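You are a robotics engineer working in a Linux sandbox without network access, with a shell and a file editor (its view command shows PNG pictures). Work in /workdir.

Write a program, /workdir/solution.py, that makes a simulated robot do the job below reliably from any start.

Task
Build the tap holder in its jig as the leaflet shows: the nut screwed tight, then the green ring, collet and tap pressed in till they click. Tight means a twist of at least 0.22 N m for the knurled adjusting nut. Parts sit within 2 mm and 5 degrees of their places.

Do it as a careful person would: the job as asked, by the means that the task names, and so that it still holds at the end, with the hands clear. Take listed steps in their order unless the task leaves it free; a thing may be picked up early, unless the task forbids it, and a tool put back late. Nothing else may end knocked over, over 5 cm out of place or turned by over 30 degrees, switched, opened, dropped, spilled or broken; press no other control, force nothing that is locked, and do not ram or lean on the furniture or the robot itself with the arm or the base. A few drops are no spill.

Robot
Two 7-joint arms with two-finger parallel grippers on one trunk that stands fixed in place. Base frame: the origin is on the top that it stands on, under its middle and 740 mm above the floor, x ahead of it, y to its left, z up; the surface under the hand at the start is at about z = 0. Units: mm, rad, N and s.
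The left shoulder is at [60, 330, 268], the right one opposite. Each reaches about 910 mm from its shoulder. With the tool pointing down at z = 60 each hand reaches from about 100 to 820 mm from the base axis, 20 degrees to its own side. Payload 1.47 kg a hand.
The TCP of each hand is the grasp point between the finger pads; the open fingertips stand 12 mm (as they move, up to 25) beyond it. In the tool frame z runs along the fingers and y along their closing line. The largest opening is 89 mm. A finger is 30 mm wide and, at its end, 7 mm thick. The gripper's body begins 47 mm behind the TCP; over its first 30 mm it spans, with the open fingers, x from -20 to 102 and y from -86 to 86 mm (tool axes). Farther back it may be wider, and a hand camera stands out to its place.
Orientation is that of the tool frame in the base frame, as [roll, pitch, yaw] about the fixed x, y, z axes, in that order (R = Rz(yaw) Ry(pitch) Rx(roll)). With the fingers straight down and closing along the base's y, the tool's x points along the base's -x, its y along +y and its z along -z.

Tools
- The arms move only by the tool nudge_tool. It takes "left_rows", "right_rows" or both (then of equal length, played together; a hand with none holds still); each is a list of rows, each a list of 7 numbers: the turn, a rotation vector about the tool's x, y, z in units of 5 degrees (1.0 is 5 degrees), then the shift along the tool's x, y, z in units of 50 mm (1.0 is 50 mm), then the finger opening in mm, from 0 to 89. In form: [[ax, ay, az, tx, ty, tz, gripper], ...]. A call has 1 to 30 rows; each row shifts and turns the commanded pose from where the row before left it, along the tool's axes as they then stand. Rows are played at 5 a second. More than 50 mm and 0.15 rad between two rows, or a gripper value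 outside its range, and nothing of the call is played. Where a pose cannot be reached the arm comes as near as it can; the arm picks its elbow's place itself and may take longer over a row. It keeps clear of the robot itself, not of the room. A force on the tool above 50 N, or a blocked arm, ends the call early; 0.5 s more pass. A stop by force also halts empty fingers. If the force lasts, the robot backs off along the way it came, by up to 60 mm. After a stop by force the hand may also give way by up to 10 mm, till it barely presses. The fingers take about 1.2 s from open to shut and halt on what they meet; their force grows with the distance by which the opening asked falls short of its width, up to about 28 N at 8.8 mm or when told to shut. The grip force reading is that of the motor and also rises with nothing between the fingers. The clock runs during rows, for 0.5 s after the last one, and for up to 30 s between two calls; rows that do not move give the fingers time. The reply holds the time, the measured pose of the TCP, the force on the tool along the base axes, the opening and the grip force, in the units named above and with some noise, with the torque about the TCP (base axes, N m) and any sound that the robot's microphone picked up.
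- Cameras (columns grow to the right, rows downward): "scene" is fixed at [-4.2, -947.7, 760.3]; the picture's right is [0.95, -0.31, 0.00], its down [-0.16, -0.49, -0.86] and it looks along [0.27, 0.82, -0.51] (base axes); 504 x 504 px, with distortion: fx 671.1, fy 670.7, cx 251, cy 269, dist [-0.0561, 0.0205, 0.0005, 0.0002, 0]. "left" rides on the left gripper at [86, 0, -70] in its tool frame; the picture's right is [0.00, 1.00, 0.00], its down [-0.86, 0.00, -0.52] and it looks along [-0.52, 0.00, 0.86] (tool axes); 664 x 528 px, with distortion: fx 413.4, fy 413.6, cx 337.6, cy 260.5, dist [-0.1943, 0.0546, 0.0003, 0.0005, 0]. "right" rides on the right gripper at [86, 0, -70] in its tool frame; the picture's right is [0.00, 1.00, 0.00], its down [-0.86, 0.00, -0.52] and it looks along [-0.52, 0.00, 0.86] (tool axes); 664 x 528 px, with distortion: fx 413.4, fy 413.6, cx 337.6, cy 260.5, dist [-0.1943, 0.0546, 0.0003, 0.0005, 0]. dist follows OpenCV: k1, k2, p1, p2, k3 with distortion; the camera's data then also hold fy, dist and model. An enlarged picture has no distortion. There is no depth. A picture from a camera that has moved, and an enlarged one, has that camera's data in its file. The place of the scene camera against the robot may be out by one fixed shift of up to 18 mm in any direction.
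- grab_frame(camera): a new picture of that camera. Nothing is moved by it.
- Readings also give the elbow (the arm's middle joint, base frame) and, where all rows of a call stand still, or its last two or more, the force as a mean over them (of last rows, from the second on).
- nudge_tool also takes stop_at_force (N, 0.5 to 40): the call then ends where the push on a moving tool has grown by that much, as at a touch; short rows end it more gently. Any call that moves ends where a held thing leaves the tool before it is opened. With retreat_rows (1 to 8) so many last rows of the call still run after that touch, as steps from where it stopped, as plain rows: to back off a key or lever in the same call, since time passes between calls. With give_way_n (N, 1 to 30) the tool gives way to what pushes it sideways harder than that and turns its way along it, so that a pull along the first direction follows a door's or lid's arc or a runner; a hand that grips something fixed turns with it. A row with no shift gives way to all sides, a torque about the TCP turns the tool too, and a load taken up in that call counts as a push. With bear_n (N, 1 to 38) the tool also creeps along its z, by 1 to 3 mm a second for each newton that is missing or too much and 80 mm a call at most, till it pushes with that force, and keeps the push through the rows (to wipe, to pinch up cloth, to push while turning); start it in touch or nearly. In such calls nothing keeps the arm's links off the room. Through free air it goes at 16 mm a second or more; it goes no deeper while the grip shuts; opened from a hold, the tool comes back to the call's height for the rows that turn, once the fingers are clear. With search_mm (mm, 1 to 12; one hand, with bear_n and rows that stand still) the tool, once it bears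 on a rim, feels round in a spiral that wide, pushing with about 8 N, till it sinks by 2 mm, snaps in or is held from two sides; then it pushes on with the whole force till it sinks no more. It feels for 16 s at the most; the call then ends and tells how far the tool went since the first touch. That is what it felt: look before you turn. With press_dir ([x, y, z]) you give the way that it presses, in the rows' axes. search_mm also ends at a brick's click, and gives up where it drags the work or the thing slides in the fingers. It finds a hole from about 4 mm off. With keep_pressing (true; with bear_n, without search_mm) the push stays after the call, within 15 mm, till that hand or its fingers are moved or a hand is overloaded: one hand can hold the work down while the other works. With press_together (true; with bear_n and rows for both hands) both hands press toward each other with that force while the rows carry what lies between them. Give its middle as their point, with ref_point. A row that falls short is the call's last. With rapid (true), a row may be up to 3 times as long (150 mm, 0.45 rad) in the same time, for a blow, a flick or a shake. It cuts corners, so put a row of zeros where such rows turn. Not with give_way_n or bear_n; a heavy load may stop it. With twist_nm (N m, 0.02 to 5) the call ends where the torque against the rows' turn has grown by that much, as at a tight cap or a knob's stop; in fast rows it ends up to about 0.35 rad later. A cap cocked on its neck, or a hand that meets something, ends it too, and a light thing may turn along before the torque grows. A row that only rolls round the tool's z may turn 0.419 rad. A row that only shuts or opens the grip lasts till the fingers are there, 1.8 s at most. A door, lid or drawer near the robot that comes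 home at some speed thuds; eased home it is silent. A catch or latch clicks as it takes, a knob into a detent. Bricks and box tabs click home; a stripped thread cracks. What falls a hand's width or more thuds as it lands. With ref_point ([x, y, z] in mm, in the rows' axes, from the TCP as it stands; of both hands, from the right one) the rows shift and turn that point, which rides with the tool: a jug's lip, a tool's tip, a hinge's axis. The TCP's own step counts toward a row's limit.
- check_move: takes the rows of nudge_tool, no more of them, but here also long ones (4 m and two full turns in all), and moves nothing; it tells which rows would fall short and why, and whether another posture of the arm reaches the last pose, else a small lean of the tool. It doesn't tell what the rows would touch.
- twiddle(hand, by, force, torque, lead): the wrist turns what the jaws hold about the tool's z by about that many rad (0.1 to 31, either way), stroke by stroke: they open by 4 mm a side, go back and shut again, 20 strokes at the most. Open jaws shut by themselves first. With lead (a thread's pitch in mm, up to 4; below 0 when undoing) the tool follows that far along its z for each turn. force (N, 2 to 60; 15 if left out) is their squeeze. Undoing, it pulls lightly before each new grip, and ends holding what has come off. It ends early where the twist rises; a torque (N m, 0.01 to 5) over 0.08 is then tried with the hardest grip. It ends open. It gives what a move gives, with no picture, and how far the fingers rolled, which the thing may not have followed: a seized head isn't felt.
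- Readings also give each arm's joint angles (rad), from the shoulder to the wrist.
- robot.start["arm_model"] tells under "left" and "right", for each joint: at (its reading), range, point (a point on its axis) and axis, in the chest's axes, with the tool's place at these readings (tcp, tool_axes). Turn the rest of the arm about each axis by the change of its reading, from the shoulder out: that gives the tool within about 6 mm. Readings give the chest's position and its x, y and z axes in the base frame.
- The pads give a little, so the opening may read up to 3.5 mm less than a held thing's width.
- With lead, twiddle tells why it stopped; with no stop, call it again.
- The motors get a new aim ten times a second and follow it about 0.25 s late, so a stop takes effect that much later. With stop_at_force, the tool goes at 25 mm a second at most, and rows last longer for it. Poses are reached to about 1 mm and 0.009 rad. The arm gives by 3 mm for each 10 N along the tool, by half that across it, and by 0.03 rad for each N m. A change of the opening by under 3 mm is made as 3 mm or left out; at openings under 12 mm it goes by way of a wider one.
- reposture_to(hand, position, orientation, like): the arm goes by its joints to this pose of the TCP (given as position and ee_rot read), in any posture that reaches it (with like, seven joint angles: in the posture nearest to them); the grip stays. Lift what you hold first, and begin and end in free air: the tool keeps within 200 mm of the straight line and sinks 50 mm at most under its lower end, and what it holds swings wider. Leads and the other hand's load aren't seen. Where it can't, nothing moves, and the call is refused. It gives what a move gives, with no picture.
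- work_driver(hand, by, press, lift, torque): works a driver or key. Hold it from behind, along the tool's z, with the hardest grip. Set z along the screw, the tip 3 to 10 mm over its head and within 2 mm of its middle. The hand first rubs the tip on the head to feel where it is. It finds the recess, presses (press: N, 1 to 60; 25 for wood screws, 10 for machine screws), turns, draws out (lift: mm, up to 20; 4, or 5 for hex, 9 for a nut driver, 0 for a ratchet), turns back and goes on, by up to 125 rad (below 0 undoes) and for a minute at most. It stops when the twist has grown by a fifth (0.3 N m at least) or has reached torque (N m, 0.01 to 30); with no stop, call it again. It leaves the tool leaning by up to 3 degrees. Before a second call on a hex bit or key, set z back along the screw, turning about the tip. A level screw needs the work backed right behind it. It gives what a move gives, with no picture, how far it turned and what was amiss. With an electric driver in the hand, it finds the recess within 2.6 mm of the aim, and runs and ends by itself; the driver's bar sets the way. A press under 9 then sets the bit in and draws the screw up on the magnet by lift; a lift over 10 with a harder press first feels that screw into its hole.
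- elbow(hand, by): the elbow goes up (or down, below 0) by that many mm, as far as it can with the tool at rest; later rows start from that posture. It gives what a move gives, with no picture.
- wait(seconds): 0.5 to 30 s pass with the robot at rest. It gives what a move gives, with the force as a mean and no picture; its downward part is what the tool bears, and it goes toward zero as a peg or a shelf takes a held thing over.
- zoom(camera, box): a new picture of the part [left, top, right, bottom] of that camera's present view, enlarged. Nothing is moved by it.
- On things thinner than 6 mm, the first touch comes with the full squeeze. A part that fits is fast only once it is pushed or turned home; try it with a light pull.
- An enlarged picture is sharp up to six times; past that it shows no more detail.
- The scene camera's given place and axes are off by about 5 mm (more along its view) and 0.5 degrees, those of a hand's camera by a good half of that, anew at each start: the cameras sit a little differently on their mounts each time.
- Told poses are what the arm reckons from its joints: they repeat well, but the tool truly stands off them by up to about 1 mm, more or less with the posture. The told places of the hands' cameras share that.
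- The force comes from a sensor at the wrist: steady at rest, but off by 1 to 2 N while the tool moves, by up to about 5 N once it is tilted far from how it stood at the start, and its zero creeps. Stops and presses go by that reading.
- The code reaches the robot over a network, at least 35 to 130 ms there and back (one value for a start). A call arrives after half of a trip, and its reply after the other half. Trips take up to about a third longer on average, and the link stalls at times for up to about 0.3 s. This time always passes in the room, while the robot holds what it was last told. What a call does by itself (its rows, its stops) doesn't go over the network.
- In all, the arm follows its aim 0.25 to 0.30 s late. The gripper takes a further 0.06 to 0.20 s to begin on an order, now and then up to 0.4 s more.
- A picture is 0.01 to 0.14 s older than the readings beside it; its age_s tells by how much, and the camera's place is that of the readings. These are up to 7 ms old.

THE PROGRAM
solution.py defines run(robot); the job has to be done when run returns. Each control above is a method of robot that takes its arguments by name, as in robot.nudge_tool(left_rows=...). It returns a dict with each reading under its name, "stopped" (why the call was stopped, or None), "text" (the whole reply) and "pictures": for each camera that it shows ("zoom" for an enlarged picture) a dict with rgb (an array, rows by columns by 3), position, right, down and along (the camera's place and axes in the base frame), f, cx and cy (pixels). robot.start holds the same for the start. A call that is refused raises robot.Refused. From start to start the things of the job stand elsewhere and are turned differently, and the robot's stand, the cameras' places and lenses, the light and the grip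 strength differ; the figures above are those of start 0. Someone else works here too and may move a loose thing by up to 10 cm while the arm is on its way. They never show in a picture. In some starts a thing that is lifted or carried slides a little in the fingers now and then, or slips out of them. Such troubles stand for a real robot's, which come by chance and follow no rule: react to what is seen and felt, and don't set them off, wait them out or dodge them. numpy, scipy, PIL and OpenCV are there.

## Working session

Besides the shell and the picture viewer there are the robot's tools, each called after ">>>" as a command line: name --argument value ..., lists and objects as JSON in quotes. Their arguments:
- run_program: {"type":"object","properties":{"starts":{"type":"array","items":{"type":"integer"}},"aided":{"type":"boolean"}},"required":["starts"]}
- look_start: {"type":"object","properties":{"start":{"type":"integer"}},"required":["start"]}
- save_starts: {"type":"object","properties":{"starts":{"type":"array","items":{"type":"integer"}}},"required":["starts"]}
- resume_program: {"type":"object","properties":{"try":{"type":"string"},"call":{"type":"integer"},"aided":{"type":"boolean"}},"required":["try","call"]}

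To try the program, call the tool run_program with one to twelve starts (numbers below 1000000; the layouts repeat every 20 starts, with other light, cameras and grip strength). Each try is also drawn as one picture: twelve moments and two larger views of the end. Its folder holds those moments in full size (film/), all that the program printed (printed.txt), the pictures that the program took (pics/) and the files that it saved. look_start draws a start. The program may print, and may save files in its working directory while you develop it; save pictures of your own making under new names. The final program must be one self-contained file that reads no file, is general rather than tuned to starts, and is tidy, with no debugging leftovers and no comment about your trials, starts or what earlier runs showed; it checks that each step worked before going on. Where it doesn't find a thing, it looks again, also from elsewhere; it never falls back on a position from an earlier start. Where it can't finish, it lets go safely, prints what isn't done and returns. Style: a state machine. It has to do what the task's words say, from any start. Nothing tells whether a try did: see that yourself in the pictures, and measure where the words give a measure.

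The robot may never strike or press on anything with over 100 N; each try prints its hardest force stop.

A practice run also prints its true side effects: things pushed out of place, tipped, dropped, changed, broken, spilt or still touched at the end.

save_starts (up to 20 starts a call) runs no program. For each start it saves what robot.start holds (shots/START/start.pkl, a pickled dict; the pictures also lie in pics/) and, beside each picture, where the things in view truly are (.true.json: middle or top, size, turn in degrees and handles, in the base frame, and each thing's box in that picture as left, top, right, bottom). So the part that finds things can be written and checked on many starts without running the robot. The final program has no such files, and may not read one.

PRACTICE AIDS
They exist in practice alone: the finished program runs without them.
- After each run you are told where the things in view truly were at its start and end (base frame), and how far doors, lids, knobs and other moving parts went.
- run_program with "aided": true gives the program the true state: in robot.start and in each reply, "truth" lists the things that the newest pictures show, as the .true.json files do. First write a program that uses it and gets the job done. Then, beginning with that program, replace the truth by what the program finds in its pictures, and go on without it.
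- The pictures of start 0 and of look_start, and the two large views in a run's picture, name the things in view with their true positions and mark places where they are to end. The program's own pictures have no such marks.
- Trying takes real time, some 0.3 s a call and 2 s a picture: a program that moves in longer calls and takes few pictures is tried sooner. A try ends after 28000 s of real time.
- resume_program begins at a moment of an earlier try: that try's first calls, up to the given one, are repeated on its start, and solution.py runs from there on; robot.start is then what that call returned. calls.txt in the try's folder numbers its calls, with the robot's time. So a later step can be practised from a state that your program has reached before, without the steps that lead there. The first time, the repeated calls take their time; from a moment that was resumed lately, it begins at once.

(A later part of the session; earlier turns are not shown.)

```bash
cd /workdir && ls -la . src dev && cat src/00_head.py src/10_geometry.py
```

```text
.:
total 60
drwxr-xr-x  9 agent agent  4096 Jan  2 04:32 .
drwxr-xr-x 22 root  root   4096 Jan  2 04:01 ..
drwxr-xr-x  2 agent agent  4096 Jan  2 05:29 dev
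drwxr-xr-x  2 agent agent  4096 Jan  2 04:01 pics
drwxr-xr-x 28 agent agent  4096 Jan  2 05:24 runs
drwxr-xr-x 22 agent agent  4096 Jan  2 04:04 shots
-rw-r--r--  1 agent agent 18812 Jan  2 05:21 solution.py
drwxr-xr-x  2 agent agent  4096 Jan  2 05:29 src
drwxr-xr-x  3 agent agent  4096 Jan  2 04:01 start0
-rw-r--r--  1 agent agent   286 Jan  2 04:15 tools_truth.py
drwxr-xr-x  2 agent agent  4096 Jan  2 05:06 view

dev:
total 140
drwxr-xr-x 2 agent agent 4096 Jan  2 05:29 .
drwxr-xr-x 9 agent agent 4096 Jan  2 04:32 ..
-rw-r--r-- 1 agent agent 1983 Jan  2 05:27 col.py
-rw-r--r-- 1 agent agent 3228 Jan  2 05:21 collect.py
-rw-r--r-- 1 agent agent  719 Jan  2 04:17 e1.py
-rw-r--r-- 1 agent agent 1976 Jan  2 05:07 e10.py
-rw-r--r-- 1 agent agent  889 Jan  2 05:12 e11.py
-rw-r--r-- 1 agent agent 1005 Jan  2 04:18 e2.py
-rw-r--r-- 1 agent agent 1880 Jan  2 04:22 e3.py
-rw-r--r-- 1 agent agent 1575 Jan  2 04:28 e4.py
-rw-r--r-- 1 agent agent  554 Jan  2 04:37 e5.py
-rw-r--r-- 1 agent agent  579 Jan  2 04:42 e6.py
-rw-r--r-- 1 agent agent  921 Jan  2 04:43 e7.py
-rw-r--r-- 1 agent agent 1037 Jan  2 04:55 e8.py
-rw-r--r-- 1 agent agent  796 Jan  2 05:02 e9.py
-rw-r--r-- 1 agent agent 3133 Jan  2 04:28 kin.py
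-rw-r--r-- 1 agent agent 3186 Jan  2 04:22 lib0.py
-rw-r--r-- 1 agent agent 1098 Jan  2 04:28 lib1.py
-rw-r--r-- 1 agent agent 2519 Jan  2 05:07 lib2.py
-rw-r--r-- 1 agent agent 1715 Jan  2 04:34 m2.py
-rw-r--r-- 1 agent agent 1511 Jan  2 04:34 m3.py
-rw-r--r-- 1 agent agent 1773 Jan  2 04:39 m4.py
-rw-r--r-- 1 agent agent 2069 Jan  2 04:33 m_jig.py
-rw-r--r-- 1 agent agent  621 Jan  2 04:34 m_jig0.py
-rw-r--r-- 1 agent agent 1640 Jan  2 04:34 m_parts.py
-rw-r--r-- 1 agent agent 3367 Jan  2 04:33 measure.py
-rwxr-xr-x 1 agent agent  100 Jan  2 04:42 mk.sh
-rw-r--r-- 1 agent agent  302 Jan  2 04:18 mont.py
-rw-r--r-- 1 agent agent  196 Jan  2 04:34 mount0.pkl
-rw-r--r-- 1 agent agent  244 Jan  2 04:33 mount8.pkl
-rw-r--r-- 1 agent agent 1620 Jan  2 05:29 off.py
-rw-r--r-- 1 agent agent  927 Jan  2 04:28 t1.py
-rw-r--r-- 1 agent agent 1455 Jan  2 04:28 t2.py
-rw-r--r-- 1 agent agent  684 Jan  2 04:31 t3.py
-rw-r--r-- 1 agent agent 1113 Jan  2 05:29 t_furn.py

src:
total 52
drwxr-xr-x 2 agent agent  4096 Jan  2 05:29 .
drwxr-xr-x 9 agent agent  4096 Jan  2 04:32 ..
-rw-r--r-- 1 agent agent   226 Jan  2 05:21 00_head.py
-rw-r--r-- 1 agent agent  7462 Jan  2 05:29 10_geometry.py
-rw-r--r-- 1 agent agent  3723 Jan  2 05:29 20_things.py
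-rw-r--r-- 1 agent agent 15286 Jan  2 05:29 30_vision.py
-rw-r--r-- 1 agent agent  8511 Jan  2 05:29 40_arm.py
"""Builds the tap holder in its jig. Lengths are in mm, angles in rad, forces in N."""

from dataclasses import dataclass
from functools import cache

import cv2
import numpy as np
from scipy.spatial.transform import Rotation
# ---------------------------------------------------------------- geometry

X, Y, Z = np.eye(3)
deg = np.radians


def unit(v):
    v = np.asarray(v, float)
    return v / np.maximum(np.linalg.norm(v, axis=-1, keepdims=True), 1e-12)


def turn(axis, angle):
    return Rotation.from_rotvec(np.multiply.outer(angle, axis)).as_matrix()


def frame(R=np.eye(3), p=(0, 0, 0)):
    T = np.zeros(np.shape(p)[:-1] + (4, 4))
    T[..., :3, :3], T[..., :3, 3], T[..., 3, 3] = R, p, 1
    return T


def flat(x, y, z=0.0, yaw=0.0):
    """The pose of a thing that stands level."""
    return frame(turn(Z, yaw), (x, y, z))


def shifted(T, by):
    return frame(T[:3, :3], T[:3, 3] + by)


def apply(T, p):
    return np.einsum("...ij,...j->...i", T[..., :3, :3], p) + T[..., :3, 3]


def wrap(angle, period=2 * np.pi):
    return (angle + period / 2) % period - period / 2


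def heading(v):
    return np.arctan2(v[1], v[0])


def level(angle):
    return np.array([np.cos(angle), np.sin(angle), 0.0])


def angle_between(u, v):
    return np.arccos(np.clip(unit(u) @ unit(v), -1, 1))


def swing(u, v):
    """The shortest rotation that takes direction u to direction v."""
    return Rotation.align_vectors([v], [u])[0].as_matrix()


def rotation_between(A, B):
    """The rotation vector, in A's axes, that takes pose A's axes to pose B's."""
    return Rotation.from_matrix(A[:3, :3].T @ B[:3, :3]).as_rotvec()


def grid(*axes):
    return np.stack([g.ravel() for g in np.meshgrid(*axes, indexing="ij")], -1)


def span(low, high, step):
    return np.linspace(low, high, int(np.ceil((high - low) / step)) + 1)


def segment(a, b, step):
    """Points along a straight edge, and their tangents."""
    count = max(int(np.linalg.norm(b - a) / step), 1)
    return a + np.outer((np.arange(count) + 0.5) / count, b - a), np.tile(unit(b - a), (count, 1))


def some(count, *arrays):
    """At most `count` rows of the arrays, spread evenly."""
    keep = np.random.default_rng(0).permutation(len(arrays[0]))[:count]
    return [a[keep] for a in arrays]


class Turned:
    """A solid of revolution round an upright axis; its profile of (r, z) rises on the outside."""

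    def __init__(self, colour, profile, at=(0, 0)):
        self.colour, self.profile, self.at = colour, np.array(profile, float), np.array([*at, 0.0])
        self.low = self.profile[:, 1].min() - 1
        corners = (self.profile - (0, self.low)) * 10
        table = np.zeros((int(corners[:, 1].max()) + 10, int(corners[:, 0].max()) + 10), np.uint8)
        cv2.fillPoly(table, [corners.round().astype(np.int32)], 1)
        self.table = cv2.erode(table, np.ones((3, 3), np.uint8)).astype(bool)

    def contains(self, p):
        r = np.hypot(p[..., 0] - self.at[0], p[..., 1] - self.at[1])
        rows, columns = self.table.shape
        row = np.clip((p[..., 2] - self.low) * 10 + 0.5, 0, rows - 1).astype(int)
        return self.table[row, np.minimum(r * 10 + 0.5, columns - 1).astype(int)]

    def circle(self, r, z, step):
        a = span(0, 2 * np.pi, step / max(r, 0.1))[1:]
        return self.at + np.c_[r * np.cos(a), r * np.sin(a), z + 0 * a], np.c_[-np.sin(a), np.cos(a), 0 * a]

    def edges(self, eye, step):
        """The rims, and the sides as they show from the eye."""
        away, bearing = np.hypot(*(eye - self.at)[:2]), heading(eye - self.at)
        for (r, z), (r2, z2) in zip(self.profile, np.roll(self.profile, -1, 0)):
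            if r > 0:
                yield self.circle(r, z, step)
            if r == r2 and 0 < r < away and z2 > z + 2:
                for side in (1, -1):
                    foot = self.at + r * level(bearing + side * np.arccos(r / away))
                    yield segment(foot + z * Z, foot + z2 * Z, step)

    def surface(self, step, rims=True):
        for a, b in zip(self.profile, np.roll(self.profile, -1, 0)):
            for r, z in np.vstack([segment(a, b, step)[0]] + [a] * rims):
                yield self.circle(r, z, step)[0]


class Box:
    """A block along the axes of `at`; `blunt` mm of its upright corners are rounded off."""

    def __init__(self, colour, x, y, z, blunt=0.0, at=np.eye(4)):
        self.low, self.high = np.sort([x, y, z]).T.astype(float)
        self.colour, self.blunt, self.at = colour, blunt, at

    def outside(self, p):
        p = (p - self.at[:3, 3]) @ self.at[:3, :3]
        return np.maximum(self.low - p, p - self.high)

    def contains(self, p):
        return self.outside(p).max(-1) < -0.15

    def corners(self):
        return apply(self.at, grid(*zip(self.low, self.high)))

    def edges(self, eye, step):
        corners = self.corners()
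        for i in range(8):
            for bit in (4, 2) if self.blunt else (4, 2, 1):
                if not i & bit:
                    a, b = corners[i], corners[i | bit]
                    yield segment(a + unit(b - a) * self.blunt, b - unit(b - a) * self.blunt, step)

    def surface(self, step, rims=True):
        p = grid(*(span(a, b, step) for a, b in zip(self.low, self.high)))
        faces = ((p == self.low) | (p == self.high)).sum(1)
        yield apply(self.at, p[faces >= 1 if rims else faces == 1])


class Shape:
    """A rigid thing made of solids."""

    def __init__(self, *solids):
        self.solids = solids
        low, high = self.cloud(10.0).min(0), self.cloud(10.0).max(0)
        self.height, self.size, self.middle = high[2], max(high - low), Z * high[2] / 2
        self.round = all(isinstance(s, Turned) and not s.at.any() for s in solids)

    @cache
    def cloud(self, step):
        return np.vstack([p for solid in self.solids for p in solid.surface(step)])

    def contains(self, points):
        return np.any([solid.contains(points) for solid in self.solids], 0)

    def hides(self, points, eye):
        """Whether the shape stands between each point and the eye."""
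        steps = np.cumsum(np.linspace(0.3, max(self.size / 40, 2), 70))
        return self.contains(points[:, None] + unit(eye - points)[:, None] * steps[:, None]).any(1)

    def edges(self, eye, count):
        """Points and tangents of the edges that show from the eye."""
        step = self.size * 6 / count
        edges = (edge for solid in self.solids for edge in solid.edges(eye, step))
        points, tangents = map(np.vstack, zip(*edges))
        seen = ~self.hides(points, eye)
        return some(count, points[seen], tangents[seen])

    def patches(self, eye, count):
        """Points of the faces that show from the eye, and their colours."""
        faces = [(p, s.colour) for s in self.solids for p in s.surface(self.size / 20, rims=False)]
        points, colours = some(count * 8, np.vstack([p for p, _ in faces]),
                               np.concatenate([np.full(len(p), colour) for p, colour in faces]))
        seen = ~self.hides(points, eye)
        return points[seen][:count], colours[seen][:count]

    @cache
    def marks(self, bearing, slope, distance):
        """A few edges and patches, as they show from an eye that stands so from the middle."""
        eye = self.middle + distance * (np.cos(slope) * level(bearing) + np.sin(slope) * Z)
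        return *self.edges(eye, 56), *self.patches(eye, 16)


def rod(colour, radius, low, high, at=(0, 0)):
    return Turned(colour, [(0, low), (radius, low), (radius, high), (0, high)], at)


def tube(colour, outer, inner, low, high, at=(0, 0)):
    return Turned(colour, [(inner, low), (outer, low), (outer, high), (inner, high)], at)
```

```bash
cd /workdir && cat src/20_things.py src/30_vision.py
```

```text
# ---------------------------------------------------------------- the things of the job

MAT, PALE, STEEL, DARK, COPPER, GOLD, RED, BLUE, GREEN = range(9)


@dataclass(frozen=True)
class Kind:
    """A sort of part. Its own z is its axis, from the end that goes in first."""
    name: str
    shape: Shape
    colour: int
    width: float        # across the place where it is gripped
    grip: tuple         # the stretch of its axis where it may be gripped
    leans: tuple        # the angles from upright, in degrees, at which it may lie about

    @property
    def is_ring(self):
        return self.shape.height < self.width / 2


def ring(name, colour, outer, inner, height, chamfer=0.0):
    c = chamfer
    corners = [(inner + c, 0), (outer - c, 0), (outer, c), (outer, height - c),
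               (outer - c, height), (inner + c, height), (inner, height - c), (inner, c)]
    profile = corners if c else corners[::2]
    return Kind(name, Shape(Turned(colour, profile)), colour, 2 * outer, (0, height), (0, 14, 28, 42, 58, 74, 90))


FRICTION_DISC = ring("friction disc", COPPER, 22.0, 11.9, 4.0, 0.5)
DRIVE_RING = ring("drive ring", STEEL, 24.2, 11.9, 9.2)
PRESSURE_PLATE = ring("pressure plate", GOLD, 23.4, 11.9, 5.0, 0.55)
WAVE_SPRING = ring("wave spring", BLUE, 21.0, 11.9, 4.6)
SLIP_WASHER = ring("slip washer", RED, 22.0, 11.9, 3.0, 0.5)
NUT = ring("adjusting nut", DARK, 21.8, 11.7, 12.0)
GREEN_RING = ring("green ring", GREEN, 17.5, 11.9, 10.0, 0.55)
BODY = Kind("holder body", Shape(
    Turned(STEEL, [(0, 0), (13.3, 0), (15.6, 1.9), (15.6, 31.2), (0, 31.2)]),
    Turned(DARK, [(0, 31.2), (24.4, 31.2), (24.4, 37.4), (23.8, 38), (0, 38)]),
    Turned(STEEL, [(0, 38), (11.65, 38), (11.65, 93.6), (10.4, 96), (8.9, 96), (8, 93.4), (8, 76), (0, 76)])),
    DARK, 23.3, (41, 93), (0, 60, 74, 90, 103, 180))
COLLET = Kind("collet", Shape(
    Turned(STEEL, [(0, 0), (6.4, 0), (7.8, 2), (7.8, 17.1), (0, 17.1)]),
    Turned(STEEL, [(0, 17.1), (11.16, 17.1), (11.16, 28.6), (10.7, 29.1), (5.85, 29.1), (4.75, 28), (4.75, 17.5),
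                   (0, 17.5)])),
    STEEL, 22.3, (17.1, 29), (0, 25, 55, 77, 90, 115, 180))
TAP = Kind("tap", Shape(
    rod(STEEL, 4.5, 0, 58), Turned(GOLD, [(0, 58), (5.8, 58), (5.8, 83.5), (4.9, 85), (0, 85)])),
    GOLD, 11.6, (58, 83.5), (0, 75, 89, 104))

JIG = Shape(
    Box(STEEL, (-45, 45), (-60, 60), (0, 9), blunt=5), Box(STEEL, (-44, 44), (-59, 59), (1, 10), blunt=5),
    Turned(STEEL, [(15.9, 10), (30, 10), (30, 37.4), (29.4, 38), (17.3, 38), (15.9, 36.6)]),
    *(rod(DARK, 5.35, 9, 10.2, (34 * x, 49 * y)) for x, y in grid((1, -1), (1, -1))),
    *(Box(DARK, (5.5 * x, 14.35 * x), (17.25 * y, 25.95 * y), (38, 46)) for x, y in grid((1, -1), (1, -1))))


def board(*fixtures, pedestals):
    pedestal = [(0, 10), (17, 10), (17, 20), (10.3, 20), (10.3, 25), (0, 25)]
    return Shape(Box(PALE, (-115, 115), (-75, 75), (0, 10), blunt=8), *fixtures,
                 *(Turned(STEEL, pedestal, at) for at in pedestals))


RING_BOARD = board(tube(STEEL, 21.3, 17.7, 10, 20.7, (76, -38)),
                   pedestals=[(-76, -38), (0, -38), (-76, 38), (0, 38), (76, 38)])
FITTINGS_BOARD = board(rod(STEEL, 10.5, 10, 15, (-76, 38)), tube(STEEL, 13, 8.6, 10, 25, (0, 38)),
                       tube(STEEL, 11, 5.6, 10, 31.5, (76, 38)), pedestals=[(-76, -38), (0, -38), (76, -38)])
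LEAFLET = Shape(Box(PALE, (-210, 210), (0, 298), (-12, 0), at=frame(turn(X, deg(62.8)), (0, -96.5, 0))),
                Box(PALE, (-210, 210), (0, 270), (0, 12), at=frame(turn(X, deg(102)), (0, 96, 0))))
TRUNK = Shape(rod(PALE, 55, 0, 700), *(rod(PALE, radius, 0, top, (60, y))
                                       for y in (330, -330) for radius, top in ((66, 16), (55, 340))))


# ---------------------------------------------------------------- seeing

LENS = frame(np.array([[0, 1, 0], [-0.8563, 0, -0.5165], [-0.5165, 0, 0.8563]]).T, (86, 0, -70))

# Tints as log(red / green) and log(blue / green), taken from grey.
TINTS = {MAT: (-0.24, -0.10), COPPER: (0.38, -0.27), GOLD: (0.22, -0.71), RED: (1.05, -0.07),
         BLUE: (-0.47, 0.54), GREEN: (-0.74, -0.43)}


def tint_and_light(rgb):
    c = np.log(np.asarray(rgb, np.float32) + 6)
    return c[..., ::2] - c[..., 1:2], c.mean(-1)


def ramp(x, zero, one):
    return np.clip((x - zero) / (one - zero), 0, 1)


def gradients(rgb):
    """The edge strength of each pixel, and the same as a complex number at twice the edge's angle."""
    image = cv2.GaussianBlur(np.sqrt(rgb.astype(np.float32) / 255), (0, 0), 0.6)
    slope = (cv2.Sobel(image, -1, 1, 0) + 1j * cv2.Sobel(image, -1, 0, 1)) / 8
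    return (abs(slope) ** 2).sum(-1), -(slope ** 2).sum(-1)


class Camera:
    """A hand's camera: its lens, how it truly sits on its mount, and its colour cast."""

    def __init__(self, picture):
        self.f, self.centre = picture["f"], np.array([picture["cx"], picture["cy"]])
        self.size, self.barrel = np.array(picture["rgb"].shape[1::-1]), picture["dist"][0]
        self.mount = np.eye(4)
        tint, light = tint_and_light(cv2.blur(picture["rgb"], (5, 5)))
        on_mat = tint.mean(-1) < -0.11
        self.grey, self.light = np.median(tint[on_mat], 0) - TINTS[MAT], np.median(light[on_mat])

    def box(self, tool, target, radius):
        if target is None:
            return [0, 0, *self.size.tolist()]
        p = apply(np.linalg.inv(tool @ LENS @ self.mount), target)
        u = p[:2] / p[2]
        half = np.minimum(self.f * radius / p[2] * self.size / self.size[1], self.size / 2)
        middle = np.clip(self.centre + self.f * u * (1 + self.barrel * min(u @ u, 0.6)), half, self.size - half)
        return np.r_[middle - half, middle + half].round().astype(int).tolist()

    def colours(self, rgb):
        """How well each pixel goes with each colour, from 0 to 1."""
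        tint, light = tint_and_light(rgb)
        tint, maps = tint - self.grey, {}
        for colour, pure in TINTS.items():
            strength = np.clip(tint @ pure / np.dot(pure, pure), 0.75, 1.3 if colour == MAT else 1.7)
            miss = np.linalg.norm(tint - strength[..., None] * pure, axis=-1)
            maps[colour] = ramp(miss / (0.05 + 0.16 * np.linalg.norm(pure)), 1.6, 0.8)
        on_mat = maps[MAT] > 0.9
        light = light - (np.median(light[on_mat]) if on_mat.mean() > 0.1 else self.light)
        grey = ramp(np.linalg.norm(tint, axis=-1), 0.28, 0.16) * (1 - maps[MAT])
        maps[PALE] = grey * ramp(light, 0.2, 0.45)
        maps[STEEL] = grey * ramp(light, -1.2, -0.7) * (1 - 0.7 * maps[PALE])
        maps[DARK] = ramp(light, -0.3, -0.8) * ramp(np.linalg.norm(tint, axis=-1), 0.4, 0.25) * (1 - maps[MAT])
        return np.float32([maps[colour] for colour in sorted(maps)])


class View:
    """One picture from a hand, and what it tells about shapes in given poses."""

    def __init__(self, picture, camera, tool, opening):
        axes = np.array([picture["right"], picture["down"], picture["along"]]).T
        self.told = frame(Rotation.from_matrix(axes).as_matrix(), picture["position"])
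        self.camera, self.tool, self.opening, self.rgb = camera, tool, opening, picture["rgb"]
        self.f, self.centre = picture["f"], np.array([picture["cx"], picture["cy"]])
        self.size = np.array(self.rgb.shape[1::-1])
        strength, edge = gradients(self.rgb)
        self.edge = np.dstack([edge.real, edge.imag]).astype(np.float32)
        self.faint = max(12 * np.median(strength), 4e-5)
        self.clear = np.ones(self.rgb.shape[:2], np.uint8)
        for block in fingers(opening + 2, opening - 1)[:6]:
            outline = self.project(apply(tool, block.corners())).clip(-3000, 3000).astype(np.int32)
            cv2.fillConvexPoly(self.clear, cv2.convexHull(outline), 0)
        self.scaled = {}

    @property
    def pose(self):
        return self.told @ self.camera.mount

    @property
    def eye(self):
        return self.pose[:3, 3]

    def project(self, points):
        p = (points - self.eye) @ self.pose[:3, :3]
        return p[..., :2] / np.maximum(p[..., 2:], 5) * self.f + self.centre

    def bearings(self, points, tangents):
        """The directions of edges in the picture, as complex numbers."""
        return unit(self.project(points + 0.01 * tangents) - self.project(points)) @ (1, 1j)

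    def shows(self, points, screens=()):
        """Whether each point is in the picture, and neither behind a finger nor behind one of the screens."""
        pixel = self.project(points)
        column, row = pixel.clip(0, self.size - 1).astype(int).T
        between = abs(apply(np.linalg.inv(self.tool), points)[:, 1]) < self.opening / 2 + 0.3
        shown = ((pixel > 3) & (pixel < self.size - 4)).all(1) & (between | (self.clear[row, column] > 0))
        for thing in screens:
            own = np.linalg.inv(thing.pose)
            shown[shown] = ~thing.shape.hides(apply(own, points[shown]), apply(own, self.eye))
        return shown

    def maps(self, grain, place):
        """The picture's scale, edge directions and colours, coarse enough for errors of `grain` at the place."""
        depth = max((place - self.eye) @ self.pose[:3, 2], 50)
        level_of_detail = min(round(3 * np.log2(2.5 / grain * depth / self.f)), 0)
        if level_of_detail not in self.scaled:
            scale = 2 ** (level_of_detail / 3)
            rgb = cv2.resize(self.rgb, None, fx=scale, fy=scale, interpolation=cv2.INTER_AREA)
            clear = cv2.resize(self.clear, rgb.shape[1::-1], interpolation=cv2.INTER_NEAREST)
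            strength, edge = gradients(rgb)
            strength, real, imag = (cv2.GaussianBlur(a, (0, 0), 1.0) for a in (strength, edge.real, edge.imag))
            directions = np.float32([real, imag] / (strength + 1.2e-4))
            layers = np.vstack([self.camera.colours(rgb), directions]) * clear
            self.scaled[level_of_detail] = scale, np.pad(layers, ((0, 0), (1, 1), (1, 1)))
        return self.scaled[level_of_detail]

    def sampler(self, places, offsets, grain):
        """A function that reads layers of the maps at each offset from each place."""
        scale, layers = self.maps(grain, places.mean(0))
        rows, columns = layers.shape[1:]
        lens = self.pose[:3, :3] @ np.array([[self.f * scale, 0, 0], [0, self.f * scale, 0],
                                             [*(self.centre + 0.5) * scale + 1, 1]])
        a, b = np.float32((places - self.eye) @ lens).T, np.float32(offsets @ lens).T
        near = 1 / np.maximum(a[2, :, None] + b[2], 5)
        column = ((a[0, :, None] + b[0]) * near).clip(0, columns - 1).astype(np.int32)
        row = ((a[1, :, None] + b[1]) * near).clip(0, rows - 1).astype(np.int32)
        at = row * columns + column
        return lambda layer, which: layers.take(at[:, which] + np.int32(layer) * (rows * columns))

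    def score(self, shape, attitude, places, grain):
        """How well the picture goes with the shape in this attitude at each of the places."""
        place, R = places.mean(0), attitude[:3, :3]
        eye = (self.eye - place - attitude[:3, 3]) @ R - shape.middle
        bearing = heading(eye) if shape.round else round(heading(eye) * 3) / 3
        marks = shape.marks(0 if shape.round else bearing, round(np.arcsin(unit(eye)[2]) * 12) / 12,
                            1.5 ** round(np.log(np.linalg.norm(eye)) / np.log(1.5)))
        if shape.round:
            R = R @ turn(Z, bearing)
        points, tangents, patches, colours = marks
        offsets, count = np.vstack([points, patches]) @ R.T + attitude[:3, 3], len(points)
        doubled = self.bearings(place + offsets[:count], tangents @ R.T) ** 2 / count
        read = self.sampler(places, offsets, grain)
        edges = read(-2, slice(count)) @ doubled.real + read(-1, slice(count)) @ doubled.imag
        return edges + 0.4 * read(colours, slice(count, None)).mean(1)

    def tinted(self, colour, places, radius):
        """The share of the picture round each place that has this colour."""
        around = grid(*[np.linspace(-radius, radius, 7)] * 2, [0])
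        return self.sampler(places, around, 2.5)(colour, slice(None)).mean(1)

    def match(self, points, tangents, reach):
        """Looks across each edge of a shape for edges in the picture. Gives, in mm at the point: the
        direction across, the distances to the best few edges, their strengths, and a pixel's size."""
        pixel, across = self.project(points), self.bearings(points, tangents) * 1j
        grain = (points - self.eye) @ self.pose[:3, 2] / self.f
        steps = span(-1, 1, 0.5 / (reach / grain.mean() + 2.5)) * (reach / grain.mean() + 2.5)
        path = (pixel @ (1, 1j))[:, None] + across[:, None] * steps
        edge = cv2.remap(self.edge, np.float32(path.real), np.float32(path.imag), cv2.INTER_CUBIC) @ (1, 1j)
        along = np.maximum((edge * -across[:, None].conj() ** 2).real, 0)
        power = along ** 3 / (abs(edge) ** 2 + 1e-18)
        before, here, after = power[:, :-2], power[:, 1:-1], power[:, 2:]
        peaks = np.where((here >= before) & (here > after), here / (here + self.faint), 0)
        exact = steps[1:-1] + (steps[1] - steps[0]) * np.clip(
            (after - before) / (4 * here - 2 * before - 2 * after + 1e-12), -0.5, 0.5)
        best = np.argsort(-peaks * np.exp(-(steps[1:-1] / steps[-1]) ** 2), 1)[:, :6]
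        normal = np.c_[across.real, across.imag]
        inward = np.c_[normal, -(normal * (pixel - self.centre)).sum(1) / self.f] @ self.pose[:3, :3].T
        return inward, np.take_along_axis(exact, best, 1) * grain[:, None], np.take_along_axis(peaks, best, 1), grain


@dataclass
class Thing:
    """A shape in a pose, and how well the pictures went with that."""
    shape: Shape
    pose: np.ndarray
    outline: float = 0.0
    colour: float = 0.0

    @property
    def quality(self):
        return self.outline + 0.4 * self.colour

    @property
    def centre(self):
        return apply(self.pose, self.shape.middle)

    @property
    def axis(self):
        return self.pose[:3, 2]

    def cloud(self, step):
        return apply(self.pose, self.shape.cloud(step))


def search(views, shape, attitudes, places, grain, count):
    """The few poses, each an attitude at one of the places, that go best with the views."""
    found = []
    if len(places):
        cell = 0.3 * min(np.linalg.norm(view.eye - places.mean(0)) for view in views)
        cells = np.unique(((places - places.min(0)) // cell) @ (1, 100, 10000), return_inverse=True)[1]
        for spots in (places[cells == i] for i in range(cells.max() + 1)):
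            for attitude in attitudes:
                score = sum(view.score(shape, attitude, spots, grain) for view in views)
                found.append((score.max(), Thing(shape, shifted(attitude, spots[score.argmax()]))))
    poses, probes = [], np.array([[0, 0, 0], [0, 0, shape.size], [shape.size / 2 * (not shape.round), 0, 0]])
    for _, thing in sorted(found, key=lambda f: -f[0])[:400]:
        where = apply(thing.pose, probes)
        if all(abs(where - apply(pose, probes)).max() > shape.size * 0.3 for pose in poses):
            poses.append(thing.pose)
    return poses[:count]


def levers(points, inward, origin, axes):
    """How far points move across their edges for each shift and turn along the axes at the origin."""
    return np.c_[inward @ axes, np.cross(points - origin, inward) @ axes]


def nudged(origin, axes, change):
    R = turn(axes @ change[3:], 1.0)
    return frame(R, origin - R @ origin + axes @ change[:3])


def align(views, shape, pose, spread, reach, axes=np.eye(3), screens=(), mount_spread=None):
    """Fits the shape's edges to those in the views. `spread` tells how far the pose may be out, in three
    shifts and three turns along the axes. With `mount_spread`, the camera's mount is fitted along with it."""
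    spread = np.r_[spread, np.zeros(6) if mount_spread is None else mount_spread]
    thing, total = Thing(shape, pose), np.zeros(12)
    for stage in (1.0, 0.6, 0.3):
        parts, outlines = [], []
        for view in views:
            points, tangents = shape.edges(apply(np.linalg.inv(thing.pose), view.eye), 300)
            points, tangents = apply(thing.pose, points), tangents @ thing.pose[:3, :3].T
            shown = view.shows(points, screens)
            outlines.append(max(shown.sum(), 0.6 * len(shown)))
            if shown.sum() > 10:
                inward, gaps, strengths, grain = view.match(points[shown], tangents[shown], reach * stage)
                rows = np.c_[levers(points[shown], inward, thing.centre, axes),
                             -levers(points[shown], inward, view.eye, view.pose[:3, :3])]
                parts.append((rows * spread, gaps, strengths, np.maximum(0.7 * grain, 0.16 if len(views) < 2 else 0.25)))
        if not parts:
            return thing
        rows, gaps, strengths, fine = map(np.concatenate, zip(*parts))
        change = np.zeros(12)
        for share in np.linspace(0.6, 0.25 if stage > 0.5 else 0.0, 6):
            width = np.maximum(reach * stage * share, fine)
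            pull = strengths * np.exp(-0.5 * ((gaps - (rows @ change)[:, None]) / width[:, None]) ** 2)
            weight = pull.sum(1) / (pull.sum(1) + 0.25) / width ** 2 / 4
            wanted = (pull * gaps).sum(1) / (pull.sum(1) + 1e-9)
            change = np.linalg.solve(rows.T @ (rows * weight[:, None]) + np.eye(12),
                                     rows.T @ (weight * wanted) - total)
        total += change
        pull = strengths * np.exp(-0.5 * ((gaps - (rows @ change)[:, None]) / (1.5 * fine[:, None])) ** 2)
        thing = Thing(shape, nudged(thing.centre, axes, (change * spread)[:6]) @ thing.pose,
                      pull.max(1).sum() / sum(outlines))
        camera = views[0].camera
        camera.mount = camera.mount @ nudged(np.zeros(3), np.eye(3), (change * spread)[6:])
    thing.colour = np.mean([colour_share(view, thing, screens) for view in views])
    return thing


def colour_share(view, thing, screens):
    """How well the thing's faces have their colours in the view."""
    points, colours = thing.shape.patches(apply(np.linalg.inv(thing.pose), view.eye), 80)
    points = apply(thing.pose, points)
    shown = view.shows(points, screens)
    if not shown.any():
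        return 0.0
    place = thing.centre[None]
    return view.sampler(place, points[shown] - place, 1.0)(colours[shown], slice(None)).mean()


def attitudes_of(kind, grain, resting):
    """The ways in which a part may lie: with its middle at the origin, or resting on a level through it."""
    shape, attitudes = kind.shape, []
    for lean in deg(kind.leans):
        around = 1 + int(np.sin(lean) * np.pi * shape.size / grain / (3.2 if kind.is_ring else 2))
        for yaw in np.arange(around) * 2 * np.pi / around:
            R = turn(Z, yaw) @ turn(Y, lean)
            shift = -R @ shape.middle
            if resting:
                shift[2] = -(shape.cloud(4.0) @ R[2]).min()
            attitudes.append(frame(R, shift))
    return attitudes
```

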